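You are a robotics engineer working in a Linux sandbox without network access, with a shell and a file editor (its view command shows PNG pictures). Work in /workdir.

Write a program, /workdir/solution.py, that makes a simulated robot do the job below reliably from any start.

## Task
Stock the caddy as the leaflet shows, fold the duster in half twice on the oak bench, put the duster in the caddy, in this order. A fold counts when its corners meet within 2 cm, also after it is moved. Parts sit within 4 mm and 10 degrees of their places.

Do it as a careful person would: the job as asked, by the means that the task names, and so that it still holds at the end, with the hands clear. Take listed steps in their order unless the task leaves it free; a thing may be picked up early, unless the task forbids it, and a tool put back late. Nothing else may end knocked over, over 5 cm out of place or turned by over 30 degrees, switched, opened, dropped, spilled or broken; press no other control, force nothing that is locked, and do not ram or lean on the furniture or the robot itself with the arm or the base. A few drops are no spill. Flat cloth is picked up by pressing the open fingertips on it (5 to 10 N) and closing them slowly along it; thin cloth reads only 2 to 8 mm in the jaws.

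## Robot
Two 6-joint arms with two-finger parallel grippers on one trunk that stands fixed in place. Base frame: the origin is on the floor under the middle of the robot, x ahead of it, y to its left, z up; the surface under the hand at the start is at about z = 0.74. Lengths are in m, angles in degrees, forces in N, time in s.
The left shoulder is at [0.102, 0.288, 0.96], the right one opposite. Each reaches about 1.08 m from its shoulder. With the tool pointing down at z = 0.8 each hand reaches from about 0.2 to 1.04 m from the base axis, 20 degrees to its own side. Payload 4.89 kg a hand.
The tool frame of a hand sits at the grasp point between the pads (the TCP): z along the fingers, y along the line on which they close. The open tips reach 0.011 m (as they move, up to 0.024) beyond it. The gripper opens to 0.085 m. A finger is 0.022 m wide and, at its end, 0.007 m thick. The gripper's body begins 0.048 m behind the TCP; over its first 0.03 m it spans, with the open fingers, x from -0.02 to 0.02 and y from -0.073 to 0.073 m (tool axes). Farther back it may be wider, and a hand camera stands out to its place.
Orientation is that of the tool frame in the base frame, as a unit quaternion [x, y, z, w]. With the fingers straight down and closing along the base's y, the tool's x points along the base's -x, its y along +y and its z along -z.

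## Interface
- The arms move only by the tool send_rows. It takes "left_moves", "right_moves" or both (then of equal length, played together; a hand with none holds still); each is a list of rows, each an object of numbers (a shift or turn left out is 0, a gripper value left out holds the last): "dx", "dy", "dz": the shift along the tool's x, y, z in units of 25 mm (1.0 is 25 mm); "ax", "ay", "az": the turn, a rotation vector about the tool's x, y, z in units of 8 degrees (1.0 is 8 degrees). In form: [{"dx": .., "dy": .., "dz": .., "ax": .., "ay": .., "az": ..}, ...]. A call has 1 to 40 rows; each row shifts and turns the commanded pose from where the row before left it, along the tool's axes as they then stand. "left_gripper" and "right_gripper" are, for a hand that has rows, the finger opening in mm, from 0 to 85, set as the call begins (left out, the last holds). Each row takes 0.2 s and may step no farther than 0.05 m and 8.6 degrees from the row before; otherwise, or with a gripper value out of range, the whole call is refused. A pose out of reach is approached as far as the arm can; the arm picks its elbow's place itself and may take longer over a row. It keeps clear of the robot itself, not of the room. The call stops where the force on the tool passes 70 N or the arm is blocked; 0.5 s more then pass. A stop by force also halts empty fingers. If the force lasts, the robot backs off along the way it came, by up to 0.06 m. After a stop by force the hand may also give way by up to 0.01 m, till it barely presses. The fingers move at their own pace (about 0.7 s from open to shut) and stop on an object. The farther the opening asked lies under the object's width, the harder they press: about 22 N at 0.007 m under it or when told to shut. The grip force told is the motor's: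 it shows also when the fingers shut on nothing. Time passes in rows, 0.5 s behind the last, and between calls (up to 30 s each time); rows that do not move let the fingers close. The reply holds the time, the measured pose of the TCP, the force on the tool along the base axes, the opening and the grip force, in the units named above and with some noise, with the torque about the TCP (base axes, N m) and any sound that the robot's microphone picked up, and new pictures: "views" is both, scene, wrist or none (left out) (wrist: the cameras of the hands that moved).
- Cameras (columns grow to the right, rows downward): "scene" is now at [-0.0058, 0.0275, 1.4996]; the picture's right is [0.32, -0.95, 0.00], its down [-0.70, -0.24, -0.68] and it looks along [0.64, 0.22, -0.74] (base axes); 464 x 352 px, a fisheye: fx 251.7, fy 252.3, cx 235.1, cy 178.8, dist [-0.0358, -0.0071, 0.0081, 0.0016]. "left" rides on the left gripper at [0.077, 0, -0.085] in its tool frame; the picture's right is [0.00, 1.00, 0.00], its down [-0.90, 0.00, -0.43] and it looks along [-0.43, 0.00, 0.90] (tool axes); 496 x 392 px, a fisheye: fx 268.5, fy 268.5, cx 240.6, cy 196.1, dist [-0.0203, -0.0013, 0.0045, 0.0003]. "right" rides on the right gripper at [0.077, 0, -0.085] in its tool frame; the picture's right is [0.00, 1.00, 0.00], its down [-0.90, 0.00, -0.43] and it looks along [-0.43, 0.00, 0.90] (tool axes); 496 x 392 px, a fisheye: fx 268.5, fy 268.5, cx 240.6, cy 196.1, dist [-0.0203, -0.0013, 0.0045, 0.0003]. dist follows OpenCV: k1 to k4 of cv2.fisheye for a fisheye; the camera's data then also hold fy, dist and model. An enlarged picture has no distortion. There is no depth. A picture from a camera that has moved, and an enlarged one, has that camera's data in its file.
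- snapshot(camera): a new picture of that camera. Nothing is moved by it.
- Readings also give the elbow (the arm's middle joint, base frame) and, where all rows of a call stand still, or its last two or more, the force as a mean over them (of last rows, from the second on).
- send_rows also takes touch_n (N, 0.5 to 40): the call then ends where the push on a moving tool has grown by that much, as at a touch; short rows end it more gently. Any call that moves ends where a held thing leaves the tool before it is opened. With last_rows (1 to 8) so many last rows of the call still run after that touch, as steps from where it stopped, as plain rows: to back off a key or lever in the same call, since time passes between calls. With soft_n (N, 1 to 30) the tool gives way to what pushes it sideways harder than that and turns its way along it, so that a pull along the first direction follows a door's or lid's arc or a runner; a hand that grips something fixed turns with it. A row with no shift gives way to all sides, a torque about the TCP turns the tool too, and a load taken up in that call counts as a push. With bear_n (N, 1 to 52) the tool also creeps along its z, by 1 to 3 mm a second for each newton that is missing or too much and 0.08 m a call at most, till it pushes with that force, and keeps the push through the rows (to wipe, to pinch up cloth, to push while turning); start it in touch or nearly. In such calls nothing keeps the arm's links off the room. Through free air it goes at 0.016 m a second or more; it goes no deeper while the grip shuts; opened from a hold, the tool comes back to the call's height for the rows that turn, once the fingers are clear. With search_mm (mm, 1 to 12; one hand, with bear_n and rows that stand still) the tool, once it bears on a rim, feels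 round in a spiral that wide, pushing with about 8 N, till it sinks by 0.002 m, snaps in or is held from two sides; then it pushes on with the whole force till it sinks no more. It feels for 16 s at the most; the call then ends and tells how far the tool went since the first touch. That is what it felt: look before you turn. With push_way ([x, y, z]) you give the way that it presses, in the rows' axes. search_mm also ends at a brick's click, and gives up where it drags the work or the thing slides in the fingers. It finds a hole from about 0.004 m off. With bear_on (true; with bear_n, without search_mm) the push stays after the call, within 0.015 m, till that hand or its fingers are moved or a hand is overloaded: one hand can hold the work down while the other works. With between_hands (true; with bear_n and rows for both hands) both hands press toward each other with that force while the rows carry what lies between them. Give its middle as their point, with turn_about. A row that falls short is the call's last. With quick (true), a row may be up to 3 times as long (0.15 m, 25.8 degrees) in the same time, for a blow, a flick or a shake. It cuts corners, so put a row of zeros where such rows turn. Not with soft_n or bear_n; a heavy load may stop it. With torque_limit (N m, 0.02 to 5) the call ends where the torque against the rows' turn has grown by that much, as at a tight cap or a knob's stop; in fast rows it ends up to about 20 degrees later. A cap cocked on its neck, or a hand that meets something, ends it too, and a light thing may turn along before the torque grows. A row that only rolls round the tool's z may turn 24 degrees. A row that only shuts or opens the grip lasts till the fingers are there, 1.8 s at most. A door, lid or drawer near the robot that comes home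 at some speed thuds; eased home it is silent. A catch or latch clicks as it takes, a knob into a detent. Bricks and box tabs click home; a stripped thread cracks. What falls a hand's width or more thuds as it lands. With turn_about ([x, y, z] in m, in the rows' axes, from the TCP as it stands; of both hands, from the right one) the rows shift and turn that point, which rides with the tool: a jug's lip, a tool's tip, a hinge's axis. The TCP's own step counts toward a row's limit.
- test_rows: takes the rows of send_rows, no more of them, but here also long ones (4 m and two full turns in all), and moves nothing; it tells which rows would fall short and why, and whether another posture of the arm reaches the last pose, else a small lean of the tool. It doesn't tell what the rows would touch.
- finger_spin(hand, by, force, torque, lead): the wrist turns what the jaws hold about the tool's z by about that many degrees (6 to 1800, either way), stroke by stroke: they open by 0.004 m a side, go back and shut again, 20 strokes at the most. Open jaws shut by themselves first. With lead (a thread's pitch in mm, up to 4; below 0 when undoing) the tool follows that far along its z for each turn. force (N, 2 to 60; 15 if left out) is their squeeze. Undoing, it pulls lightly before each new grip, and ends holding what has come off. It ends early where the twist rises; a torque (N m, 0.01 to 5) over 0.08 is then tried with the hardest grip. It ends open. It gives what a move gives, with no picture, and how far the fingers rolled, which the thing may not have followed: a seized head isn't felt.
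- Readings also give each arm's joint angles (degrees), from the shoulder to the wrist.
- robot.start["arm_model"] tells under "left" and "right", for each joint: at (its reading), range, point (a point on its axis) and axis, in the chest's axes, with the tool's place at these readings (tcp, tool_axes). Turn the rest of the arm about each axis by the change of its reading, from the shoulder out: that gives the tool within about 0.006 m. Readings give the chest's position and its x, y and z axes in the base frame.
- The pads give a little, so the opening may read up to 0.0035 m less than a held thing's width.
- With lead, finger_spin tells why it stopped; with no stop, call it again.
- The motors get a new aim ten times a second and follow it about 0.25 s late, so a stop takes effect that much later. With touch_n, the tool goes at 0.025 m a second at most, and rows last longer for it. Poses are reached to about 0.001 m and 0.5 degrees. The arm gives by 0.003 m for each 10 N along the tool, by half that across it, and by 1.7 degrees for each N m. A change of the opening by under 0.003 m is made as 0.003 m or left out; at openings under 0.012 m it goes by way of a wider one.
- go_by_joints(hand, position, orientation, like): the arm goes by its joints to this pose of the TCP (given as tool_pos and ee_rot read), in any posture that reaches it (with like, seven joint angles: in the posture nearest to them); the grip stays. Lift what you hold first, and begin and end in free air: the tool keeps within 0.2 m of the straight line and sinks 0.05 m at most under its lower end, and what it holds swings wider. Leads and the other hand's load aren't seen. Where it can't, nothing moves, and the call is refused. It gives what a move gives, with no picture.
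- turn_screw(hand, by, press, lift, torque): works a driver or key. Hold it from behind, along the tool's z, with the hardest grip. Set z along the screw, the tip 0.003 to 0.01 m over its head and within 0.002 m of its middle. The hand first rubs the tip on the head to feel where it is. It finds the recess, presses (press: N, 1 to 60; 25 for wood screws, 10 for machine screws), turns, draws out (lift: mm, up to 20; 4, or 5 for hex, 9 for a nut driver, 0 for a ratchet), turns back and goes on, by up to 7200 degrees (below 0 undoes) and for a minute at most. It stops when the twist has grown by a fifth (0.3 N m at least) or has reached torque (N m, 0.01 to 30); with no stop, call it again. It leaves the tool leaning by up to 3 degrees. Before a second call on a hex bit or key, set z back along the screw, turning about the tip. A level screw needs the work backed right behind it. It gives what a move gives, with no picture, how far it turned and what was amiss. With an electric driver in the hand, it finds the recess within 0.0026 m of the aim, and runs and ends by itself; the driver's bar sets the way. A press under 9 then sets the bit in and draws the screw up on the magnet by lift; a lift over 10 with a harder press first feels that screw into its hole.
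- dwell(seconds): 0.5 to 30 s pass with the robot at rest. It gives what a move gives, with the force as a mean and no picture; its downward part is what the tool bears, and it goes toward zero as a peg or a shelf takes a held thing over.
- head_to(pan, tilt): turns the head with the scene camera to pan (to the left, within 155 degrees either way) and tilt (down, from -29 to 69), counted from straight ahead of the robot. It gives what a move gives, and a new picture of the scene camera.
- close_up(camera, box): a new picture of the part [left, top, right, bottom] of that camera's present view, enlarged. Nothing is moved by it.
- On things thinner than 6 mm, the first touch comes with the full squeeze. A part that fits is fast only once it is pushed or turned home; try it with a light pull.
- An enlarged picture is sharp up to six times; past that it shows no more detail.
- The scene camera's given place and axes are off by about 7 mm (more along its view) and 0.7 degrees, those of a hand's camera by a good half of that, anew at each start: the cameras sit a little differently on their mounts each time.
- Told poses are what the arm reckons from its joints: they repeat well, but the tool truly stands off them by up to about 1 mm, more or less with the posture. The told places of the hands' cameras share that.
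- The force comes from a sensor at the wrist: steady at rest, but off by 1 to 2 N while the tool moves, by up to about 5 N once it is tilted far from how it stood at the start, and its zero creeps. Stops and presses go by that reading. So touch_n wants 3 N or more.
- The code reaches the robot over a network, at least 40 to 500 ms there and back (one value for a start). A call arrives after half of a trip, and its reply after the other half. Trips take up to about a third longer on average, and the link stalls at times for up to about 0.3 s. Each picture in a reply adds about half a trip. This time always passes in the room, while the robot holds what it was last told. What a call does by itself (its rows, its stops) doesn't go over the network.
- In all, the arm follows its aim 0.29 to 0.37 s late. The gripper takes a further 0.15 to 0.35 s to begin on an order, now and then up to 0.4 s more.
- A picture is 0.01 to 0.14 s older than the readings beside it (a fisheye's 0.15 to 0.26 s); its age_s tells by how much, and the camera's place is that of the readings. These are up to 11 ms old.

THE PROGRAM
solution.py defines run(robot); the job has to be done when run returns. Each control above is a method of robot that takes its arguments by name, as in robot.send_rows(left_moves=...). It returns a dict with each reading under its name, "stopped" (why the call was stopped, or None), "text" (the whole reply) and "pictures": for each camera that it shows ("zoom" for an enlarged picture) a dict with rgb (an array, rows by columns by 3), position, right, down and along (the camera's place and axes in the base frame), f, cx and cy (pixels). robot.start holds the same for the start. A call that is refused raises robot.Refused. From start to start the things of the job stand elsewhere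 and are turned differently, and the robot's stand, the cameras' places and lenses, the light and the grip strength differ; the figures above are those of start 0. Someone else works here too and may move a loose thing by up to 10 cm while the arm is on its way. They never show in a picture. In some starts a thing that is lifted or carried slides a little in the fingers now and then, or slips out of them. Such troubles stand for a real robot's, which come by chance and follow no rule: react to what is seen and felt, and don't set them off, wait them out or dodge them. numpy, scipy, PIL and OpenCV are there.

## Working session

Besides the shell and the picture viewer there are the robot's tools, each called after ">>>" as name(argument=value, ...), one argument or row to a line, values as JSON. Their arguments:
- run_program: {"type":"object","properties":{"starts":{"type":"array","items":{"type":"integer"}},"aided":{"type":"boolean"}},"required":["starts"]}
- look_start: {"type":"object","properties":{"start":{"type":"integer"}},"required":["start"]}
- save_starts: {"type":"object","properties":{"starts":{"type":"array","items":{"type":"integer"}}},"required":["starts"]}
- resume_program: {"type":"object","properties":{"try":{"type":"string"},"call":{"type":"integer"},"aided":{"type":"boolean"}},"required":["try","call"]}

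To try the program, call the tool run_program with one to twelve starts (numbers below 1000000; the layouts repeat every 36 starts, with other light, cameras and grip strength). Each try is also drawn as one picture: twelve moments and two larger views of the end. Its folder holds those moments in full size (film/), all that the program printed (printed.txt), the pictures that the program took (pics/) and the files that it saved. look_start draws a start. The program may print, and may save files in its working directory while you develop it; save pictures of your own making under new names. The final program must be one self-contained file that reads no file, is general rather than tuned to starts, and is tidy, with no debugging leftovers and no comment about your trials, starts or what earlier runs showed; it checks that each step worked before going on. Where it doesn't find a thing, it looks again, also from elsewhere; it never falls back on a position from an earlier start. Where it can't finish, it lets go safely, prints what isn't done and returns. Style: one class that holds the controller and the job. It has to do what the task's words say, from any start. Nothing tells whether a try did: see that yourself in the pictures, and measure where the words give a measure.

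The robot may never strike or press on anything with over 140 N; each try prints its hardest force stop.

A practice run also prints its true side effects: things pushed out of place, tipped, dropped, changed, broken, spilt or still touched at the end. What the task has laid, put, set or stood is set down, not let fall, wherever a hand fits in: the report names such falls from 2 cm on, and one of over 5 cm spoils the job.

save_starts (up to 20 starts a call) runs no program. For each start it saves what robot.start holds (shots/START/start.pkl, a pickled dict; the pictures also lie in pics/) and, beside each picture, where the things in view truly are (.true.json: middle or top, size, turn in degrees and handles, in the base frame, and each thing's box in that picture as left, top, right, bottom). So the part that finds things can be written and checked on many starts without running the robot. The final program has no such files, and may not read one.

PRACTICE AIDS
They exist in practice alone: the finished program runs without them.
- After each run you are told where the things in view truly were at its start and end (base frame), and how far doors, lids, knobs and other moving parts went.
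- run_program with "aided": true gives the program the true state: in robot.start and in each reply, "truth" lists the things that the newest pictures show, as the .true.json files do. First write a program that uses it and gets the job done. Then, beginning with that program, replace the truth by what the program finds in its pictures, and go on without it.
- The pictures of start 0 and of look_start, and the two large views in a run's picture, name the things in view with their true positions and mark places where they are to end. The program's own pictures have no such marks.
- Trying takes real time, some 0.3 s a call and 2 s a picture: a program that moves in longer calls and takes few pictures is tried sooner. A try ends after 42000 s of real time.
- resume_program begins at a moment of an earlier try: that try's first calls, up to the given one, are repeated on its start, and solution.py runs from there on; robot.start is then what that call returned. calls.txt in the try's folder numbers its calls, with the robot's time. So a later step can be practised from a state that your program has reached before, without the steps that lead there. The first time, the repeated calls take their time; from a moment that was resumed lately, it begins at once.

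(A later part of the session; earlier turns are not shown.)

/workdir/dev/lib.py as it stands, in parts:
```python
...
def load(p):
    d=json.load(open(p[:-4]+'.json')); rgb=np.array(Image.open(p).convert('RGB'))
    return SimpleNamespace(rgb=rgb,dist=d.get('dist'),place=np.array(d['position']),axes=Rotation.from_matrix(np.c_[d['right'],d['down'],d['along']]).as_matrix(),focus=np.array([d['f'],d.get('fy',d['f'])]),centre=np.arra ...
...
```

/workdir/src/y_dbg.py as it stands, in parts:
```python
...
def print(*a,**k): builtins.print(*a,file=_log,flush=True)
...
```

```bash
cd /workdir && cat src/y_dbg.py src/y_state.py src/z3.py src/z4.py src/z5.py dev/mk2.sh dev/mkres.py dev/t4.py dev/cl.py dev/show.py dev/brief.py dev/ed.py
```

```text
import pickle, time, builtins, traceback
from PIL import Image
np.set_printoptions(precision=4,suppress=True,linewidth=200)
_log=open('log.txt','w')
def print(*a,**k): builtins.print(*a,file=_log,flush=True)
TN={'brush':'stubby brush'}
def mm(v): return np.round(np.array(v)*1000,1).tolist()
_locate=locate_part
def locate_part(views,part):
    s=Dbg.me; t0=time.time(); f=_locate(views,part); t=s.P.get(TN.get(part.name,part.name)); o=f'  LOC {part.name} '
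    if f is not None:
        c=f.foot+f.axis*part.heights[-1]/2; o+=f'c {mm(c)} tilt {np.degrees(np.arccos(f.axis[2])):.0f} hd {heading(f.axis):.0f} q {np.round(f.quality,2)} tot {f.total:.0f}'
        if t: o+=f" ERR {mm(c-t['centre'])} truetilt {t['tilt']}"
    print(o,f'{time.time()-t0:.1f}s'); return f
class Dbg(Job):
    n=0; k=0; truth=None; tag='it'; t0=time.time(); P={}; nv=0
    def __init__(s,robot):
        Job.__init__(s,robot); Dbg.me=s; s.take(robot.start)
    def take(s,r):
        if r.get('truth') is not None:
            s.truth=r['truth']
            for t in s.truth:
                if 'top' in t: continue
                old=s.P.get(t['name'])
                if old and 'centre' in t and np.linalg.norm(np.subtract(old['centre'],t['centre']))>0.003: print('   truth:',t['name'],t['centre'],'tilt',t.get('tilt'),'yaw',t.get('yaw'),'c',s.n)
                s.P[t['name']]=t
    def debug(s,*a):
        if a[0]=='INHAND':
            _,hold,seat,best,steady,area=a; h=hold.hand; t=s.P.get(TN.get(s.cur.name,s.cur.name)); o=''
            if t: o='truemid-exp '+str(mm(s.turn(h).inv().apply(np.array(t['centre'])-s.place(h))-hold.foot-hold.axis*s.cur.heights[-1]/2))+f" tilt {t['tilt']}"
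            print('INHAND',s.cur.name[:5],'ang',round(hold.angle),'d',mm(seat['foot']-hold.foot),round(seat['angle']-hold.angle),f'best {best/area:.2f} gain {(best-steady)/area:.2f}',o,'w',s.nv)
        elif a[0]=='SHEET': s.quad('SHEET',a[1])
        elif a[0] in('HANG','LAID'):
            v=s.call('close_up',camera='right',box=[60,40,430,390])['pictures']['zoom']; s.k+=1; Image.fromarray(v['rgb']).save(f's{s.k:02d}_{a[0]}.png'); C=s.corners(); D=np.linalg.norm(C[:,None]-C,axis=-1)*1000
            print(a[0],mm(C-s.place('right')),'D',np.round([D[0,1],D[1,2],D[2,3],D[3,0],D[0,2],D[1,3]]).astype(int).tolist(),'c',s.n)
        else: print(*a)
    cap=2500; wide=50; low=True
    def quad(s,tag,q):
        C=s.corners(); o=f"{tag} edges {mm(q.edges)} stray {mm(q.stray)} gaps {mm(q.gaps)} rel {mm(q.corners-s.work[:2])}"
        if C is not None:
            D=np.linalg.norm(C[:,None]-C,axis=-1)*1000
            o+=f"\n     TRUE {mm(C-s.work)} d01,12,23,30,02,13 {np.round([D[0,1],D[1,2],D[2,3],D[3,0],D[0,2],D[1,3]]).astype(int).tolist()}"
        print(o,s.stamp())
    def survey(s,*a,**k):
        r=Job.survey(s,*a,**k); t=s.P.get('duster'); print('SURVEY area %.4f'%r[1],t and t.get('open'),s.stamp()); return r
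    def measure(s,*a):
        q=Job.measure(s,*a); s.quad('MEASURE '+traceback.extract_stack()[-2].name,q); return q
    def pinch(s,grips,*a,**k):
        r=Job.pinch(s,grips,*a,**k); C=s.corners()
        print('PINCH',{h:(mm(sp-s.work[:2]),round(y),round(s.opening(h)*1000,1),None if C is None else round(1000*np.hypot(*(C[:,:2]-sp).T).min())) for h,(sp,y) in grips.items()},r,s.stamp()); return r
    def has_slid(s,hold,part):
        s.cur=part; s.hold0=SimpleNamespace(**vars(hold)); return Job.has_slid(s,hold,part)
    def call(s,control,**a):
        if s.state['time_s']>s.cap: raise KeyError('time cap')
        r=Job.call(s,control,**a); s.n+=1; s.take(r)
        if r.get('stopped') and 'as much as was asked' not in r['stopped']: print('STOP c',s.n,r['stopped'][:160])
        if control=='test_rows' and 'every row' not in r['text']: print('TEST',r['text'][:130].replace('\n',' '))
        if 'search_mm' in a: print('SEARCH',r['text'][-260:].replace('\n',' '),list(r)[-6:])
        if 'sound' in r and r['sound']: print('SOUND c',s.n,r['sound'])
        return r
    def corners(s):
        t=s.P.get('duster'); return None if t is None else np.array(t['own_corners'])
    def follow(s,legs,**k):
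        ok=Job.follow(s,legs,**k)
        if not ok and not k.get('touch_n') and not k.get('bear_n'): print('SHORT c',s.n,{h:np.round(s.place(h)-q[:3],3).tolist() for h,q in legs[-1].items()})
        return ok
    def enlarge(s,hand,target,half):
        s.v=v=Job.enlarge(s,hand,target,half); s.nv+=1
        d=dict(vars(v),rgb=cv2.imencode('.png',v.rgb)[1])
        pickle.dump(dict(view=d,truth=dict(s.P),fresh=[t['name'] for t in s.truth or []],by=[f.name for f in traceback.extract_stack()[-5:-1]],hand=hand,target=target,half=half,call=s.n,hold=getattr(s,'hold0',None),part=getattr(s,'cur',PARTS[0]).hole,caddy=s.caddy,work=s.work,board=s.board,edge=s.edge,mount=s.mount,pose=s.pose(hand)),open(f'w{s.nv:03d}.pkl','wb'))
        return v
    def stamp(s): return f"t {s.state['time_s']:.0f} real {time.time()-s.t0:.0f} c {s.n} w {s.nv}"
    def tr(s,name,key='centre'): return s.P.get(name,{}).get(key)
    def calibrate(s,hand):
        r=Job.calibrate(s,hand); m=s.mount[hand]; print('CAL',hand,r,mm(m[:3]),np.round(np.degrees(m[3:]),2),'caddy',s.caddy,s.tr('caddy'),s.stamp()); return r
    def find_caddy(s,*a,**k):
        r=Job.find_caddy(s,*a,**k); print('CADDY',s.caddy,s.tr('caddy'),s.stamp()); return r
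    def map_bench(s):
        Job.map_bench(s); print('MAP edge-caddy',round(s.edge-s.caddy[0],4),'work',s.work,'board',None if s.board is None else s.board.mean(0),s.tr('cleaning job board'),s.stamp())
    def scan(s,hand,centre,half,parts):
        print('SCAN',hand,centre,half,s.stamp()); return Job.scan(s,hand,centre,half,parts)
    def pick(s,part,fit,check):
        r=Job.pick(s,part,fit,check); print('PICK',part.name,r and (r.hand,round(r.angle),s.opening(r.hand),s.pose(r.hand).round(3)),s.stamp()); return r
    def release(s,hand,part):
        print('RELEASE',hand,s.pose(hand).round(4),s.state[hand+'_wrist_force'],s.opening(hand),s.stamp()); Job.release(s,hand,part)
    def insert(s,hold,part):
        r=Job.insert(s,hold,part); print('INSERT',part.name,r,s.stamp()); return r
STATES=[{'key': [268.5, 240.6, 196.1], 'caddy': [0.64871, -0.17588, 0.02139], 'work': [0.62821, 0.13104, 0.74], 'edge': 0.46021496923359606, 'board': [[0.48712998628616333, 0.38881000876426697], [0.7261800169944763, 0.33191001415252686], [0.759909987449646, 0.47363001108169556], [0.5208699703216553, 0.5305299758911133]], 'mount': {'left': [-0.00043, 0.00182, 0.00684, 0.00133, -0.00117, 0.00026], 'right': [0.00468, -0.00081, -0.0015, 0.00146, -0.00983, -0.00431]}}]
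class Rob:
    def __init__(s,r): s.r=r; s.start=dict(r.start); s.start['pictures']={h:r.snapshot(camera=h)['pictures'][h] for h in HANDS}
    def __getattr__(s,k): return getattr(s.r,k)
def resumed(robot,cls=None):
    rb=Rob(robot); s=(cls or Dbg)(rb); p=rb.start['pictures']['left']
    st=min(STATES,key=lambda t:np.abs(np.subtract(t['key'],[p['f'],p['cx'],p['cy']])).sum())
    s.caddy,s.work,s.board=(np.array(st[k]) for k in('caddy','work','board')); s.edge=st['edge']; s.mount={h:np.array(v) for h,v in st['mount'].items()}
    s.call('dwell',seconds=0.5); return s
def shot(s,tag,hand=None,half=0.13,dz=-0.08):
    """scene zoom on what hangs under the right hand; true corners in the tool frame"""
    c=s.place('right')+[0,0,dz]
    if hand: v=s.enlarge(hand,c,(half,)*3)
    else:
        if not hasattr(s,'scene'): s.scene=s.call('snapshot',camera='scene')['pictures']['scene']
        p=s.scene; w=SimpleNamespace(dist=p['dist'],place=np.array(p['position']),axes=np.c_[p['right'],p['down'],p['along']],focus=np.array([p['f'],p['fy']]),centre=np.array([p['cx'],p['cy']]))
        px=project(w,c); b=np.clip([px[0]-55,px[1]-50,px[0]+55,px[1]+50],0,[464,352,464,352]).astype(int).tolist(); v=SimpleNamespace(rgb=s.call('close_up',camera='scene',box=b)['pictures']['zoom']['rgb'])
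    s.k+=1; Image.fromarray(v.rgb).save(f's{s.k:02d}_{tag}.png'); C=s.corners()
    print('SHOT',tag,mm(C-s.place('right')),'maxd',round(1000*np.linalg.norm(C[:,None]-C,axis=-1).max()))

def run(robot):
    s=Dbg(robot); s.cap=1100
    try:
        s.take_bearings(); s.stock(); print('STOCKED',s.stamp())
    except (Trouble,KeyError) as e: print('TROUBLE',e)
    except Exception: print(traceback.format_exc()); raise

def run(robot):
    s=Dbg(robot); s.cap=520; s.wide=(50,58)[int(robot.start['pictures']['left']['f']*1000)%2]; print('WIDE',s.wide)
    try:
        s.take_bearings(); s.stow(s.second_fold(s.first_fold(s.spread_out()))); print('DONE',s.stamp())
    except (Trouble,KeyError,Mishap) as e: print('TROUBLE',e)
    except Exception: print(traceback.format_exc()); raise
def run(robot):
    s=resumed(robot)
    try:
        strip=s.measure((-0.01, 0), (0.15, 0.21), 0.38, 0.003)
        s.stow(s.second_fold(strip))
    except Exception: print(traceback.format_exc())
#!/bin/bash
cd /workdir/src; cat a_head.py $(ls b_*.py 2>/dev/null) c_motion.py $(ls d_*.py 2>/dev/null) e_cloth.py $(ls f_*.py 2>/dev/null) "$@" > ../solution.py; python3 -m py_compile ../solution.py
import sys,glob,json,pickle,numpy as np
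T=[]
for pat in sys.argv[1:]:
  for r in sorted(glob.glob(f'/workdir/runs/{pat}*')):
    f=sorted(glob.glob(r+'/w*.pkl'))[-1]; d=pickle.load(open(f,'rb')); j=json.load(open(sorted(glob.glob(r+'/pics/000_left.json'))[0]))
    R=lambda a:np.round(a,5).tolist()
    T.append(dict(key=[j['f'],j['cx'],j['cy']],caddy=R(d['caddy']),work=R(d['work']),edge=float(d['edge']),board=R(d['board']),mount={h:R(v) for h,v in d['mount'].items()}))
open('/workdir/src/y_state.py','w').write('STATES='+repr(T)+'''
class Rob:
    def __init__(s,r): s.r=r; s.start=dict(r.start); s.start['pictures']={h:r.snapshot(camera=h)['pictures'][h] for h in HANDS}
    def __getattr__(s,k): return getattr(s.r,k)
def resumed(robot,cls=None):
    rb=Rob(robot); s=(cls or Dbg)(rb); p=rb.start['pictures']['left']
    st=min(STATES,key=lambda t:np.abs(np.subtract(t['key'],[p['f'],p['cx'],p['cy']])).sum())
    s.caddy,s.work,s.board=(np.array(st[k]) for k in('caddy','work','board')); s.edge=st['edge']; s.mount={h:np.array(v) for h,v in st['mount'].items()}
    s.call('dwell',seconds=0.5); return s
def shot(s,tag,hand=None,half=0.13,dz=-0.08):
    """scene zoom on what hangs under the right hand; true corners in the tool frame"""
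    c=s.place('right')+[0,0,dz]
    if hand: v=s.enlarge(hand,c,(half,)*3)
    else:
        if not hasattr(s,'scene'): s.scene=s.call('snapshot',camera='scene')['pictures']['scene']
        p=s.scene; w=SimpleNamespace(dist=p['dist'],place=np.array(p['position']),axes=np.c_[p['right'],p['down'],p['along']],focus=np.array([p['f'],p['fy']]),centre=np.array([p['cx'],p['cy']]))
        px=project(w,c); b=np.clip([px[0]-55,px[1]-50,px[0]+55,px[1]+50],0,[464,352,464,352]).astype(int).tolist(); v=SimpleNamespace(rgb=s.call('close_up',camera='scene',box=b)['pictures']['zoom']['rgb'])
    s.k+=1; Image.fromarray(v.rgb).save(f's{s.k:02d}_{tag}.png'); C=s.corners()
    print('SHOT',tag,mm(C-s.place('right')),'maxd',round(1000*np.linalg.norm(C[:,None]-C,axis=-1).max()))
''')
exec(open('/workdir/dev/t3.py').read().split("if __name__")[0])
def one(r,n):
    d=pickle.load(open(f'/workdir/runs/{r}/w{n:03d}.pkl','rb')); v=SimpleNamespace(**d['view']); v.rgb=cv2.imdecode(v.rgb,1); d['view']=v; d['file']=f'{r}/{n}'; return d
def plan(w,half=0.13,z=0.745,corners=True,grain=0.0008,centre=None):
    v=w['view']; c=w['target'] if centre is None else centre; pic,grid=m.plan_view(v,c,(half,half),z,grain); pic=pic.copy()
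    if corners:
        for i,p in enumerate(w['truth']['duster']['own_corners']):
            p=np.array(p); q=v.place+(p-v.place)*(z-v.place[2])/(p[2]-v.place[2]); cv2.circle(pic,(int((c[1]+half-q[1])/grain),int((c[0]+half-q[0])/grain)),3,[(255,0,0),(0,160,0),(0,0,255),(255,0,255)][i],-1)
    return pic
def nv(r): return len(glob.glob(f'/workdir/runs/{r}/w*.pkl'))
import sys,re,glob
for f in sorted(glob.glob(f'/workdir/runs/{sys.argv[1]}*/log.txt')):
    L=open(f).read().split('\n'); print('==',f.split('/')[-2],[l for l in L if l.startswith(('WIDE','TROUBLE','VAR'))],'areas',[l.split()[2][2:5] for l in L if l.startswith('SURVEY')])
    idx=[i for i,l in enumerate(L) if l.startswith('MEASURE')]; sh=[i for i,l in enumerate(L) if l.startswith('SHEET') and any(m.startswith('MEASURE first') for m in L[i:i+7] ) ]
    for i in sorted(sh+idx):
        l=L[i]; e=re.search(r'edges (\[.*?\]) stray (\S+) gaps (\[.*?\])',l); d=re.search(r'02,13 (\[.*?\]).*c (\d+) w (\d+)',L[i+1])
        print('  ',l.split(' edges')[0].replace('MEASURE ','')[:6].ljust(6),[round(x) for x in eval(e.group(1))],'stray',round(float(e.group(2))),'gaps',[round(x) for x in eval(e.group(3))],'D',d and d.group(1),d and 'c'+d.group(2)+' w'+d.group(3))
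exec(open('/workdir/dev/t4.py').read())
import sys
ims=[];lab=[]
for pat in sys.argv[2:]:
  for r in sorted(glob.glob(f'/workdir/runs/{pat}*')):
    r=r.split('/')[-1]; n=nv(r)
    for k in range(max(1,n-int(sys.argv[1])+1),n+1):
        w=one(r,k); ims.append(plan(w,max(w['half'][:2])*0.92)); lab.append(w['file'].replace('start',''))
sheet(ims,'/tmp/a.png',min(6,len(ims)),300,lab)
import sys,re
for f in sys.argv[1:]:
    print('=====',f); n=0
    for l in open(f'runs/{f}/log.txt'):
        l=l.rstrip()
        if l.startswith('CAL') or l.startswith('SEARCH') : continue
        if l.startswith('   truth') and not any(k in l for k in('caddy','board','leaflet')): continue
        if l.startswith('seated'): print(l.split()[-1],end=' '); continue
        if l.startswith('SCAN'): continue
        if l.startswith('  LOC'):
            m=re.search(r'ERR \[(.*?)\]',l)
            if m and max(abs(float(x)) for x in m.group(1).split(','))<2.6: continue
        l=re.sub(r'np.float64|array|real \d+ ','',l); l=re.sub(r' +',' ',l)
        if l.startswith('RELEASE') or l.startswith('INSERT'): continue
        print(l[:150]); n+=1
        if n>int(__import__('os').environ.get('N',40)): break
def sub(p,*pairs):
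    p='/workdir/src/'+p; s=open(p).read()
    for a,b in pairs:
        assert s.count(a)==1,(p,a,s.count(a)); s=s.replace(a,b)
    open(p,'w').write(s)
def cut(p,a,b,new):
    p='/workdir/src/'+p; s=open(p).read(); i=s.index(a); j=s.index(b,i) if b else len(s)
    open(p,'w').write(s[:i]+new+s[j:])
```

View /workdir/start0/pics/000_scene.png

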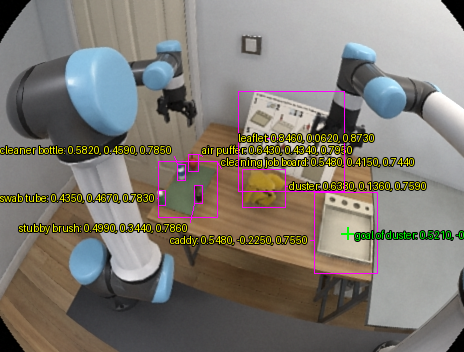

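```bash
cd /workdir && cat src/b_1caddy.py && python dev/cl.py 028 | head -70 && ls runs | tail -20
```

```text
CADDY = np.array([0.264, 0.212])     # along and across its own axes
CADDY_Z = 0.77
HOLE_Z = 0.7685                      # where the chamfer of a hole ends
HOLES = np.array([[0.102, 0.076], [0.102, 0.024], [0.102, -0.030], [0.102, -0.078]])
HOLE_RADII = np.array([0.01275, 0.01375, 0.01475, 0.00975])
HOLE_DEPTH = 0.016
WELL = np.array([-0.027, 0.0])
WELL_SIDE = 0.198


def placed(frame, points):
    """Base-frame xy of points that are given in a frame [x, y, yaw]."""
    return frame[:2] + np.asarray(points) @ [direction(frame[2]), direction(frame[2] + 90)]


def rectangle(frame, size):
    return placed(frame, np.array([[1, 1], [-1, 1], [-1, -1], [1, -1]]) * size / 2)


def match_caddy(view, centre, half, grain=0.002):
    """Frame of the pale tray with its rim, its shaded well and its row of holes, and how well it matches."""
    def fine(levels):
        return np.float32(levels - cv2.GaussianBlur(levels, (0, 0), 6))

    picture, grid = plan_view(view, centre, half, CADDY_Z, grain)
    blue = fine(np.log(picture[..., 2] + 20.0)).clip(-0.2, 0.2)
    steps = np.arange(0.18, -0.181, -grain)
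    around = np.stack(np.meshgrid(steps, steps, indexing="ij"), -1)
    best = (0.0, None)
    for yaw in np.arange(-45, 46, 1.5):
        own = placed(np.array([0, 0, -yaw]), around)
        beyond = (np.abs(own) > CADDY / 2).any(-1)
        in_hole = (np.linalg.norm(own[..., None, :] - HOLES, axis=-1) < HOLE_RADII).any(-1)
        from_wall = (WELL_SIDE / 2 - np.abs(own - WELL)).min(-1)
        shade = np.select([beyond, in_hole, from_wall > 0], [0, 0.5, np.interp(from_wall, [0.003, 0.015], [0.5, 0.9])], 1)
        _, score, _, (column, row) = cv2.minMaxLoc(cv2.matchTemplate(blue, fine(shade), cv2.TM_CCORR_NORMED))
        if score > best[0]:
            best = (score, np.r_[grid[row, column] - 0.179, yaw])
    return best[::-1]


def fit_hole(view, centre, radius):
    """Middle of the dark round hole near centre; None if there is none."""
    picture, grid = plan_view(view, centre, (radius + 0.02,) * 2, HOLE_Z)
    reach = int(radius * 1000) + 4
    disc = np.hypot(*np.indices((2 * reach + 1,) * 2) - reach) > radius * 1000
    column, row = cv2.minMaxLoc(cv2.matchTemplate(picture[..., 1], np.uint8(disc), cv2.TM_CCOEFF_NORMED))[3]
    centre = grid[row + reach, column + reach]
    light = cv2.GaussianBlur(np.log(view.rgb.mean(-1) + 8), (0, 0), 1)
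    rays = direction(np.arange(0, 360, 6)).T
    for slack in (0.004, 0.002):
        steps = radius + np.arange(-slack, slack, 0.0001)
        points = centre + rays[:, None] * steps[:, None]
        pixels = project(view, np.dstack([points, np.full(points.shape[:2], HOLE_Z)]))
        rise = gaussian_filter1d(map_coordinates(light, pixels.T[::-1], order=1).T, 4, order=1)
        rim = points[np.arange(len(rays)), rise.argmax(1)]
        fit = least_squares(lambda p: (np.hypot(*(rim - p[:2]).T) - p[2]) * 1000, [*centre, radius],
                            loss="cauchy", f_scale=0.4)
        centre = fit.x[:2]
    round_enough = np.mean(np.abs(fit.fun) < 0.8) > 0.7 and abs(fit.x[2] - radius) < 0.0015
    return centre if round_enough and np.median(rise.max(1)) > 0.006 else None


def remounted(view, error):
    """The view from a camera that is shifted and turned by error, along its own axes."""
    return SimpleNamespace(**dict(vars(view), place=view.place + view.axes @ error[:3],
                                  axes=view.axes @ Rotation.from_rotvec(error[3:]).as_matrix()))


def front_edge(views, centre):
    """The x of the step in colour that runs across the bench and stays in place from view to view."""
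    steps = []
    for view in views:
        picture, grid = plan_view(view, centre, (0.16, 0.2), BENCH_Z)
        slope = gaussian_filter1d(np.log(picture + 8.0), 2, axis=0, order=1)
        steps.append(np.abs(np.median(slope, axis=1)).sum(-1))
    return grid[np.argmax(np.min(steps, axis=0)), 0, 0]
== 028_start180 ['WIDE 50'] areas ['020', '030', '048', '072', '071', '097', '050', '026', '027']
   first_ [320, 153, 314, 163] stray 7 gaps [8, 4, 3, 2] D [17, 316, 13, 313, 321, 307] c120 w18
   second [173, 171, 158, 156] stray 16 gaps [10, 20, 6, 2] D [11, 27, 57, 20, 37, 30] c133 w19
   stow   [179, 174, 165, 143] stray 18 gaps [18, 8, 11, 10] D [30, 16, 70, 37, 34, 63] c146 w20
== 028_start181 ['WIDE 50'] areas ['020', '042', '074', '089', '050', '026', '026']
   first_ [318, 158, 316, 160] stray 6 gaps [2, 7, 3, 1] D [316, 12, 316, 7, 320, 312] c86 w16
   second [172, 170, 155, 158] stray 12 gaps [7, 15, 4, 2] D [19, 21, 10, 33, 35, 20] c99 w17
   stow   [160, 172, 173, 147] stray 18 gaps [10, 13, 13, 19] D [22, 71, 10, 74, 79, 65] c112 w18
== 028_start184 ['WIDE 50'] areas ['020', '025', '063', '089', '050', '026', '026']
   first_ [316, 158, 314, 160] stray 4 gaps [5, 3, 2, 2] D [3, 315, 5, 316, 316, 315] c86 w16
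   second [174, 170, 159, 156] stray 14 gaps [8, 16, 8, 1] D [18, 23, 25, 10, 34, 16] c99 w17
   stow   [164, 154, 161, 173] stray 13 gaps [16, 5, 3, 10] D [4, 22, 21, 5, 23, 8] c112 w18
== 028_start185 ['WIDE 50'] areas ['020', '026', '059', '090', '051', '027', '026']
   first_ [323, 156, 318, 163] stray 7 gaps [6, 10, 4, 1] D [11, 315, 12, 314, 322, 307] c86 w16
   second [174, 175, 153, 163] stray 16 gaps [8, 18, 5, 0] D [25, 22, 53, 14, 40, 37] c99 w17
   stow   [173, 164, 162, 157] stray 13 gaps [14, 3, 9, 5] D [10, 10, 58, 52, 8, 63] c112 w18
== 028_start187 ['WIDE 50'] areas ['020', '026', '050', '048', '081', '096', '050', '027', '029']
   first_ [322, 154, 311, 161] stray 7 gaps [8, 9, 3, 4] D [12, 314, 9, 314, 322, 306] c120 w18
   second [181, 169, 158, 159] stray 13 gaps [11, 15, 6, 2] D [36, 3, 22, 27, 39, 19] c133 w19
   stow   [242, 156, 209, 166] stray 32 gaps [69, 8, 46, 11] D [170, 5, 133, 49, 173, 129] c146 w20
== 028_start191 ['WIDE 50'] areas ['020', '025', '071', '079', '078', '084', '088', '050', '026', '025']
   first_ [319, 158, 315, 160] stray 7 gaps [6, 10, 2, 1] D [309, 10, 313, 5, 317, 305] c137 w19
   second [163, 173, 161, 158] stray 16 gaps [5, 19, 8, 1] D [13, 28, 7, 35, 36, 28] c150 w20
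   stow   [176, 154, 153, 164] stray 13 gaps [17, 8, 0, 1] D [11, 24, 18, 44, 28, 38] c163 w21
== 028_start199 ['WIDE 50'] areas ['019', '027', '047', '084', '049', '026', '025']
   first_ [322, 156, 313, 160] stray 6 gaps [7, 8, 2, 1] D [303, 6, 303, 8, 302, 304] c86 w16
   second [175, 158, 155, 166] stray 17 gaps [12, 19, 6, 3] D [38, 5, 28, 44, 41, 28] c99 w17
   stow   [163, 157, 155, 172] stray 14 gaps [17, 7, 2, 6] D [39, 3, 28, 47, 38, 27] c112 w18
== 028_start200 ['WIDE 50'] areas ['018', '027', '039', '080', '096', '049', '026', '027']
   first_ [317, 160, 312, 158] stray 6 gaps [9, 8, 1, 2] D [312, 6, 310, 6, 315, 307] c103 w17
   second [169, 167, 162, 160] stray 16 gaps [3, 22, 5, 6] D [11, 51, 21, 20, 39, 31] c116 w18
   stow   [162, 170, 161, 168] stray 18 gaps [20, 11, 8, 11] D [9, 50, 35, 27, 58, 23] c129 w19
== 028_start201 ['WIDE 50'] areas ['024', '027', '046', '049', '077', '089', '051', '025', '025']
   first_ [324, 158, 315, 164] stray 5 gaps [6, 4, 2, 1] D [8, 314, 4, 314, 317, 311] c120 w18
   second [164, 163, 154, 160] stray 3 gaps [1, 4, 2, 2] D [9, 4, 15, 15, 10, 18] c133 w19
   stow   [161, 153, 156, 162] stray 4 gaps [5, 1, 0, 2] D [12, 7, 10, 15, 11, 17] c146 w20
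== 028_start202 ['WIDE 50'] areas ['024', '033', '078', '099', '051', '026', '026']
   first_ [319, 160, 318, 162] stray 3 gaps [4, 3, 2, 0] D [4, 316, 6, 316, 318, 314] c86 w16
   second [174, 168, 155, 162] stray 12 gaps [8, 14, 6, 3] D [5, 23, 32, 14, 19, 14] c99 w17
   stow   [175, 170, 161, 143] stray 15 gaps [18, 10, 7, 6] D [43, 14, 63, 27, 52, 56] c112 w18
== 028_start203 ['WIDE 50'] areas ['018', '027', '074', '087', '049', '026', '025']
   first_ [317, 159, 311, 159] stray 6 gaps [8, 5, 2, 2] D [10, 310, 9, 314, 316, 308] c86 w16
   second [177, 171, 155, 155] stray 15 gaps [10, 18, 5, 1] D [16, 26, 32, 6, 35, 15] c99 w17
   stow   [167, 152, 154, 170] stray 13 gaps [17, 2, 1, 4] D [9, 20, 36, 21, 19, 26] c112 w18
== 028_start210 ['WIDE 50'] areas ['019', '026', '065', '088', '084', '050', '026', '027']
   first_ [322, 158, 318, 162] stray 9 gaps [4, 13, 0, 1] D [315, 6, 311, 13, 320, 306] c103 w17
   second [167, 173, 158, 157] stray 13 gaps [5, 16, 4, 1] D [12, 31, 16, 31, 37, 26] c116 w18
   stow   [214, 184, 195, 164] stray 22 gaps [10, 53, 3, 28] D [9, 153, 16, 138, 149, 141] c129 w19
027_start154
027_start168
027_start171
027_start172
027_start173
027_start174
028_start180
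028_start181
028_start184
028_start185
028_start187
028_start191
028_start199
028_start200
028_start201
028_start202
028_start203
028_start210
029_start184
030_start184
```

```bash
cd /workdir && cat runs/029_start184/log.txt | cut -c1-260; ls runs/029_start184 runs/030_start184; cat runs/030_start184/log.txt | cut -c1-200; cat runs/028_start184/log.txt | cut -c1-220 | tail -32; cat dev/mont.py
```

```text
SURVEY area 0.0388 None t 204 real 582 c 3 w 1
MEASURE run edges [318.5, 123.3, 316.6, 123.0] stray 4.6 gaps [5.9, 3.3, 0.7, 0.1] rel [[16.6, 180.6], [16.3, -138.0], [139.5, -140.8], [139.5, 175.8]]
     TRUE [[21.0, -135.3, 1.0], [18.0, -134.3, 2.0], [18.0, 180.7, 3.0], [23.0, 180.7, 1.0]] d01,12,23,30,02,13 [3, 315, 5, 316, 316, 315] t 204 real 582 c 3 w 1
T 90 left 0 0 0 {'left': -180, 'right': 0} 6 left hand would fall short: row 4, 5 (row 4: joint 6 at its end (1 is at the shoulder); short by 0.008 m and 4.0 degrees; another posture of the arm reaches the last pose
T 90 left 10 10 0 {'left': -180, 'right': 0} 7 left hand would fall short: row 5 (row 5: joint 6 at its end (1 is at the shoulder); short by 0.008 m and 4.0 degrees; another posture of the arm reaches the last pose)
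T 90 left 20 20 0 {'left': -180, 'right': 0} 7 left hand would fall short: row 5 (row 5: joint 6 at its end (1 is at the shoulder); short by 0.008 m and 4.0 degrees; another posture of the arm reaches the last pose)
T 90 left 0 20 0 {'left': -180, 'right': 0} 6 left hand would fall short: row 4 (row 4: joint 6 at its end (1 is at the shoulder); short by 0.008 m and 4.0 degrees; another posture of the arm reaches the last pose)
T 90 left 0 30 0 {'left': -180, 'right': 0} 6 left hand would fall short: row 4 (row 4: joint 6 at its end (1 is at the shoulder); short by 0.008 m and 4.0 degrees; another posture of the arm reaches the last pose)
T 90 left 10 10 15 {'left': -180, 'right': 0} 7 left hand would fall short: row 5, 6 (row 5: joint 6 at its end (1 is at the shoulder); short by 0.025 m and 11.0 degrees; another posture of the arm reaches the last pos
T 90 left 0 0 20 {'left': -180, 'right': 0} 7 left hand would fall short: row 5, 6 (row 5: joint 6 at its end (1 is at the shoulder); short by 0.029 m and 12.0 degrees; another posture of the arm reaches the last pos
T 90 left 30 30 0 {'left': -180, 'right': 0} 7 left hand would fall short: row 5, 6 (row 5: joint 6 at its end (1 is at the shoulder); short by 0.008 m and 4.0 degrees; another posture of the arm reaches the last pose
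T 90 right 0 0 0 {'right': 180, 'left': 0} 7 every row is in reach
T 90 right 10 10 0 {'right': 180, 'left': 0} 7 every row is in reach
T 90 right 20 20 0 {'right': 180, 'left': 0} 7 every row is in reach
T 90 right 0 20 0 {'right': 180, 'left': 0} 7 every row is in reach
T 90 right 0 30 0 {'right': 180, 'left': 0} 7 every row is in reach
T 90 right 10 10 15 {'right': 180, 'left': 0} 7 every row is in reach
T 90 right 0 0 20 {'right': 180, 'left': 0} 7 every row is in reach
T 90 right 30 30 0 {'right': 180, 'left': 0} 7 right hand would fall short: row 5, 6 (row 5: joint 3 at its end (1 is at the shoulder); short by 0.018 m and 5.0 degrees; another posture of the arm reaches the last pos
T 45 left 0 0 0 {'left': -135, 'right': 45} 6 every row is in reach
T 45 left 10 10 0 {'left': -135, 'right': 45} 7 every row is in reach
T 45 left 20 20 0 {'left': -135, 'right': 45} 7 every row is in reach
T 45 left 0 20 0 {'left': -135, 'right': 45} 6 every row is in reach
T 45 left 0 30 0 {'left': -135, 'right': 45} 6 every row is in reach
T 45 left 10 10 15 {'left': -135, 'right': 45} 7 every row is in reach
T 45 left 0 0 20 {'left': -135, 'right': 45} 7 every row is in reach
T 45 left 30 30 0 {'left': -135, 'right': 45} 7 every row is in reach
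T 0 left 0 0 0 {'left': -90, 'right': 90} 6 every row is in reach
T 0 left 10 10 0 {'left': -90, 'right': 90} 6 every row is in reach
T 0 left 20 20 0 {'left': -90, 'right': 90} 6 every row is in reach
T 0 left 0 20 0 {'left': -90, 'right': 90} 6 every row is in reach
T 0 left 0 30 0 {'left': -90, 'right': 90} 6 every row is in reach
T 0 left 10 10 15 {'left': -90, 'right': 90} 6 every row is in reach
T 0 left 0 0 20 {'left': -90, 'right': 90} 6 every row is in reach
T 0 left 30 30 0 {'left': -90, 'right': 90} 6 every row is in reach
PINCH {'right': ([78.0, 19.4], 0, 5.6, 149)} ['right'] t 228 real 661 c 9 w 1
SHOT pinched [[-59.1, -136.5, -32.5], [-62.1, -135.5, -31.5], [-65.1, 141.5, -30.5], [-60.1, 141.5, -32.5]] maxd 278
   truth: duster [0.616, 0.131, 0.775] tilt None yaw None c 13
SHOT half [[-61.2, -86.5, -112.9], [-64.2, -84.5, -112.9], [-75.2, 84.5, -110.9], [-70.2, 85.5, -112.9]] maxd 172
   truth: duster [0.616, 0.131, 0.85] tilt None yaw None c 15
SHOT up [[-56.0, -0.2, -167.9], [-55.0, -7.2, -164.9], [-71.0, 15.8, -160.9], [-62.0, 0.8, -167.9]] maxd 28
SHOT up [[-56.0, -0.2, -167.9], [-56.0, -7.2, -164.9], [-72.0, 13.8, -160.9], [-61.0, 1.8, -168.9]] maxd 27
   truth: duster [0.423, 0.123, 0.855] tilt None yaw None c 18
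SHOT turned [[-5.9, -49.7, -169.7], [12.1, -46.7, -167.7], [-23.9, -70.7, -160.7], [-11.9, -57.7, -169.7]] maxd 44
   truth: duster [0.428, 0.123, 0.855] tilt None yaw None c 20
SHOT turned [[0.1, -50.7, -169.7], [16.1, -46.7, -166.7], [-16.9, -70.7, -161.7], [-2.9, -57.7, -169.7]] maxd 41
   truth: duster [0.328, 0.121, 0.735] tilt None yaw None c 21
SHOT low [[1.5, -50.6, -169.4], [19.5, -47.6, -166.4], [-15.5, -72.6, -161.4], [-3.5, -58.6, -169.4]] maxd 43
   truth: duster [0.374, 0.124, 0.7] tilt None yaw None c 23
SHOT drag [[-7.1, -50.3, -169.6], [8.9, -47.3, -167.6], [-25.1, -71.3, -159.6], [-12.1, -57.3, -169.6]] maxd 42
   truth: duster [0.435, 0.122, 0.69] tilt None yaw None c 25
SHOT drag [[-7.7, -50.0, -169.4], [7.3, -46.0, -167.4], [-26.7, -71.0, -159.4], [-12.7, -58.0, -169.4]] maxd 43
   truth: duster [0.518, 0.122, 0.745] tilt None yaw None c 27
SHOT drag [[-140.0, -62.3, -30.3], [-140.0, -56.3, -31.3], [-137.0, -75.3, -27.3], [-141.0, -66.3, -29.3]] maxd 20
runs/029_start184:
calls.txt
film
film.png
log.txt
pics
printed.txt
s01_pinched.png
s02_half.png
s03_up.png
s04_up.png
s05_turned.png
s06_turned.png
s07_low.png
s08_drag.png
s09_drag.png
s10_drag.png
solution.py
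w001.pkl
w002.pkl
w003.pkl
w004.pkl

runs/030_start184:
calls.txt
film
film.png
log.txt
pics
printed.txt
solution.py
w001.pkl
SURVEY area 0.0502 None t 203 real 6 c 3 w 1
MEASURE run edges [315.8, 158.0, 314.3, 160.4] stray 3.7 gaps [5.1, 3.7, 2.0, 1.5] rel [[-86.2, 161.6], [-86.0, -154.1], [72.0, -157.7], [74.1, 156.5]]
     TRUE [[-80.2, -155.0, 1.0], [-83.2, -154.0, 2.0], [-83.2, 161.0, 3.0], [-78.2, 161.0, 1.0]] d01,12,23,30,02,13 [3, 315, 5, 316, 316, 315] t 203 real 6 c 3 w 1
STOP c 4 stopped in row 29 (left hand): the arm was blocked (arm near the other arm); the commanded pose is now the measured one
SHORT c 4 {'left': [-0.006, 0.057, 0.138], 'right': [0.007, -0.054, 0.14]}
PINCH {'left': ([-64.1, 3.7], 0, 50.0, 158), 'right': ([51.0, -0.5], 180, 50.0, 203)} [] t 210 real 12 c 4 w 1
Traceback (most recent call last):
  File "solution.py", line 1336, in run
    s.stow(s.second_fold(strip))
           ~~~~~~~~~~~~~^^^^^^^
  File "solution.py", line 1184, in second_fold
    raise Mishap("the strip was not caught")
<run_path>.Mishap: the strip was not caught

   truth: duster [0.496, 0.139, 0.961] tilt None yaw None c 62
   truth: duster [0.495, 0.136, 0.963] tilt None yaw None c 63
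   truth: duster [0.435, 0.136, 0.732] tilt None yaw None c 65
   truth: duster [0.631, 0.135, 0.742] tilt None yaw None c 66
SURVEY area 0.0899 None t 162 real 593 c 72 w 15
SHEET edges [313.4, 280.9, 310.0, 294.7] stray 13.9 gaps [4.3, 4.7, 0.8, 0.7] rel [[-162.6, 149.9], [-137.8, -162.5], [142.2, -141.0], [131.5, 168.8]]
     TRUE [[115.8, -138.0, 3.0], [-135.2, -163.0, 1.0], [-160.2, 150.0, 1.0], [140.8, 163.0, 20.0]] d01,12,23,30,02,13 [252, 314, 302, 303, 399, 428] t 162 real 593 c 72 w 15
PINCH {'left': ([-2.8, 140.1], -85, 2.4, 128), 'right': ([18.6, -130.4], 95, 2.4, 79)} ['left', 'right'] t 179 real 672 c 77 w 15
   truth: duster [0.527, 0.13, 0.855] tilt None yaw None c 78
   truth: duster [0.429, 0.13, 0.735] tilt None yaw None c 79
   truth: duster [0.619, 0.133, 0.743] tilt None yaw None c 80
SURVEY area 0.0502 None t 200 real 767 c 86 w 16
MEASURE first_fold edges [315.8, 158.3, 314.2, 160.3] stray 3.9 gaps [5.1, 3.4, 2.1, 1.5] rel [[-86.2, 161.6], [-86.4, -154.2], [71.9, -157.8], [74.0, 156.4]]
     TRUE [[-80.2, -155.0, 1.0], [-83.2, -154.0, 2.0], [-83.2, 161.0, 3.0], [-78.2, 161.0, 1.0]] d01,12,23,30,02,13 [3, 315, 5, 316, 316, 315] t 200 real 767 c 86 w 16
   truth: duster [0.622, 0.133, 0.744] tilt None yaw None c 89
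   truth: duster [0.625, 0.134, 0.744] tilt None yaw None c 90
   truth: duster [0.627, 0.136, 0.745] tilt None yaw None c 91
PINCH {'right': ([-6.7, 1.5], 0, 4.0, 149)} ['right'] t 215 real 826 c 91 w 16
   truth: duster [0.526, 0.151, 0.856] tilt None yaw None c 92
   truth: duster [0.427, 0.149, 0.734] tilt None yaw None c 93
   truth: duster [0.624, 0.144, 0.746] tilt None yaw None c 94
SURVEY area 0.0266 None t 234 real 886 c 99 w 17
MEASURE second_fold edges [174.0, 169.7, 158.8, 155.7] stray 13.5 gaps [8.1, 16.4, 7.7, 1.2] rel [[-57.1, 114.2], [-104.9, -53.1], [61.7, -85.2], [92.4, 70.7]]
     TRUE [[-100.2, -26.0, 1.0], [-85.2, -36.0, 1.0], [-90.2, -58.0, 2.0], [-101.2, -36.0, 2.0]] d01,12,23,30,02,13 [18, 23, 25, 10, 34, 16] t 234 real 886 c 99 w 17
   truth: duster [0.628, 0.145, 0.745] tilt None yaw None c 102
   truth: duster [0.624, 0.145, 0.745] tilt None yaw None c 104
   truth: duster [0.625, 0.141, 0.847] tilt None yaw None c 106
   truth: duster [0.623, -0.173, 0.753] tilt None yaw None c 107
SURVEY area 0.0260 None t 264 real 983 c 112 w 18
MEASURE stow edges [163.5, 154.0, 160.6, 173.0] stray 13.0 gaps [15.6, 5.1, 2.6, 10.0] rel [[-94.6, -231.1], [-78.7, -393.8], [75.1, -386.0], [78.3, -225.5]]
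     TRUE [[-77.2, -231.0, 8.0], [-76.2, -235.0, 7.0], [-94.2, -246.0, 12.0], [-81.2, -229.0, 10.0]] d01,12,23,30,02,13 [4, 22, 21, 5, 23, 8] t 264 real 983 c 112 w 18
DONE t 264 real 983 c 112 w 18
import sys
from PIL import Image, ImageDraw
def mont(files,out,cols,scale=1.0,labels=None):
    ims=[Image.open(f).convert('RGB') if isinstance(f,str) else Image.fromarray(f) for f in files]
    ims=[i.resize((int(i.width*scale),int(i.height*scale)),Image.LANCZOS) for i in ims]
    w=max(i.width for i in ims);h=max(i.height for i in ims)
    rows=(len(ims)+cols-1)//cols
    M=Image.new('RGB',(w*cols,h*rows))
    d=ImageDraw.Draw(M)
    for k,i in enumerate(ims):
        M.paste(i,((k%cols)*w,(k//cols)*h))
        lab=labels[k] if labels else (files[k][-28:] if isinstance(files[k],str) else str(k))
        d.text(((k%cols)*w+2,(k//cols)*h+2),lab,fill=(255,0,255))
    M.save(out)
if __name__=='__main__':
    mont(sys.argv[4:],sys.argv[1],int(sys.argv[2]),float(sys.argv[3]))
```

```bash
cd /workdir && python -c "
import pickle,numpy as np
s=pickle.load(open('shots/0/start.pkl','rb'))
for h in ('left','right'):
    m=s['arm_model'][h]
    print(h)
    if isinstance(m,dict):
        for k,v in m.items():
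            if isinstance(v,list) and isinstance(v[0],dict):
                for j in v: print('  ',j)
            else: print('  ',k,v)
    print(s[h+'_joint angles'])
"; cat dev/mock.py | head -50; cat runs/030_start184/calls.txt | tail -3 | cut -c1-600
```

```text
left
   at [-17.55, 10.7, 0.0, 99.36, 110.11, 90.02, -17.54]
   range [[-170.0, 170.0], [-95.0, 112.0], [0.0, 0.0], [2.0, 164.0], [-66.0, 273.0], [-170.0, 170.0], [-175.0, 175.0]]
   point [[0.06, 0.42, 0.0], [0.1016, 0.2884, 0.0], [0.1016, 0.2884, 0.0], [0.1373, 0.4371, 0.4176], [0.4884, 0.5482, 0.2832], [0.5267, 0.4271, 0.2832], [0.6221, 0.4573, 0.1833]]
   axis [[0.0, 0.0, -1.0], [-0.3016, 0.9534, 0.0], [0.0, 0.0, 0.0], [-0.3016, 0.9534, 0.0], [0.3016, -0.9534, 0.0], [0.9534, 0.3016, 0.001], [-0.0009, -0.0006, 1.0]]
   slides [False, False, False, False, False, False, False]
   tcp [0.6223, 0.4574, 0.0412]
   tool_axes [[-1.0, -0.0003, -0.0009], [-0.0003, 1.0, 0.0006], [0.0009, 0.0006, -1.0]]
[-17.6, 10.7, 0.0, 99.4, 110.1, 90.0, -17.5]
right
   at [22.86, 14.57, 0.0, 82.94, 97.49, 89.99, 22.85]
   range [[-170.0, 170.0], [-95.0, 112.0], [0.0, 0.0], [2.0, 164.0], [-66.0, 273.0], [-170.0, 170.0], [-175.0, 175.0]]
   point [[0.06, -0.42, 0.0], [0.0064, -0.2928, 0.0], [0.0064, -0.2928, 0.0], [0.1558, -0.372, 0.4113], [0.5139, -0.221, 0.3601], [0.4646, -0.104, 0.3601], [0.5567, -0.0652, 0.2601]]
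   axis [[0.0, 0.0, 1.0], [-0.3885, 0.9215, 0.0], [0.0, 0.0, 0.0], [-0.3885, 0.9215, 0.0], [0.3885, -0.9215, 0.0], [-0.9215, -0.3885, 0.0003], [-0.0004, 0.0001, -1.0]]
   slides [False, False, False, False, False, False, False]
   tcp [0.5566, -0.0651, 0.1181]
   tool_axes [[-1.0, -0.0002, 0.0004], [-0.0002, 1.0, 0.0001], [-0.0004, 0.0001, -1.0]]
[22.9, 14.6, 0.0, 82.9, 97.5, 90.0, 22.8]
"""Kinematic stand-in, only to catch coding errors before a real try."""
import sys,os,pickle,json,copy,numpy as np,cv2,importlib.util
from scipy.spatial.transform import Rotation as Rot
class Refused(Exception): pass
class Mock:
    Refused=Refused
    def __init__(s,n):
        s.start=pickle.load(open(f'/workdir/shots/{n}/start.pkl','rb'))
        s.truth=json.load(open(f'/workdir/shots/{n}/pics/000_scene.true.json'))['things']; s.start['truth']=s.truth
        s.st={k:v for k,v in s.start.items() if k!='pictures'}
        s.p={h:np.array(s.start[h+'_tool_pos']) for h in('left','right')}; s.R={h:Rot.from_quat(s.start[h+'_ee_rot']) for h in s.p}
        cad=[t for t in s.truth if t['name']=='caddy' and 'centre' in t][0]; s.W=np.array(cad['centre'])+[-0.02,0.325,-0.014]
        s.C=s.W+np.array([[1,1,0],[1,-1,0],[-1,-1,0],[-1,1,0]])*0.153
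        [t for t in s.truth if t['name']=='duster'][0]['own_corners']=s.C.tolist(); s.calls=0
    def pic(s,c,box=None):
        p=dict(s.start['pictures'][c])
        if c!='scene':
            p['position']=s.p[c]+s.R[c].apply([0.077,0,-0.085]); p['right'],p['down'],p['along']=s.R[c].apply([[0,1,0],[-0.903,0,-0.4297],[-0.4297,0,0.903]])
        if box is not None:
            assert box[2]>box[0] and box[3]>box[1],box
            k=496/max(box[2]-box[0],box[3]-box[1]); p.pop('dist',None); p.pop('fy',None); p['f']*=k*0.9; p['cx']=(p['cx']-box[0])*k; p['cy']=(p['cy']-box[1])*k
            img=np.zeros((int((box[3]-box[1])*k),int((box[2]-box[0])*k),3),np.uint8)+np.uint8([190,150,110])
            q=(s.C-p['position'])@np.c_[p['right'],p['down'],p['along']]
            cv2.fillPoly(img,[np.int32(q[:,:2]/q[:,2:]*p['f']+[p['cx'],p['cy']])],(210,175,50)); p['rgb']=img
        return p
    def reply(s,pics=None):
        s.calls+=1
        for h in s.p: s.st[h+'_tool_pos']=s.p[h].tolist(); s.st[h+'_ee_rot']=s.R[h].as_quat().tolist()
        r=copy.deepcopy(s.st); r.update(stopped=None,text='mock',pictures=pics or {}); return r
    def send_rows(s,**a):
        n={len(a[h+'_moves']) for h in s.p if h+'_moves' in a}; assert len(n)==1 and 1<=min(n)<=40,n
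        k=3 if a.get('quick') else 1
        for h in s.p:
            for r in a.get(h+'_moves',[]):
                d=np.array([r.get(x,0) for x in('dx','dy','dz')])*0.025; w=np.array([r.get(x,0) for x in('ax','ay','az')])*8
                assert np.linalg.norm(d)<=0.05*k and (np.linalg.norm(w)<=8.6*k or (np.hypot(w[0],w[1])<1e-3 and abs(w[2])<24)),(d,w)
                s.p[h]=s.p[h]+s.R[h].apply(d); s.R[h]=s.R[h]*Rot.from_rotvec(w,degrees=True)
            if h+'_gripper' in a: assert 0<=a[h+'_gripper']<=85; s.st[h+'_grip_width']=max(0.0024,a[h+'_gripper']/1000)
        s.st['time_s']+=min(n)*0.2+0.8; v=a.get('views')
        return s.reply({c:s.pic(c) for c in (['scene'] if v in('scene','both') else [])+([h for h in s.p if h+'_moves' in a] if v in('wrist','both') else [])})
    def test_rows(s,**a): return s.reply()
    def dwell(s,**a): return s.reply()
    def head_to(s,**a): return s.reply({'scene':s.pic('scene')})
    def snapshot(s,camera): return s.reply({camera:s.pic(camera)})
    def close_up(s,camera,box): return s.reply({'zoom':s.pic(camera,box)})
if __name__=='__main__':
    os.makedirs('/tmp/mock',exist_ok=True); os.chdir('/tmp/mock')
    for n in map(int,sys.argv[1:] or [0]):
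        sp=importlib.util.spec_from_file_location('sol','/workdir/solution.py'); m=importlib.util.module_from_spec(sp); sp.loader.exec_module(m)
        r=Mock(n); m.run(r); print('ok',n,'calls',r.calls,'sim',round(r.st['time_s']))
90 203.3 s send_rows
91 203.4 s close_up
92 210.5 s send_rows
```

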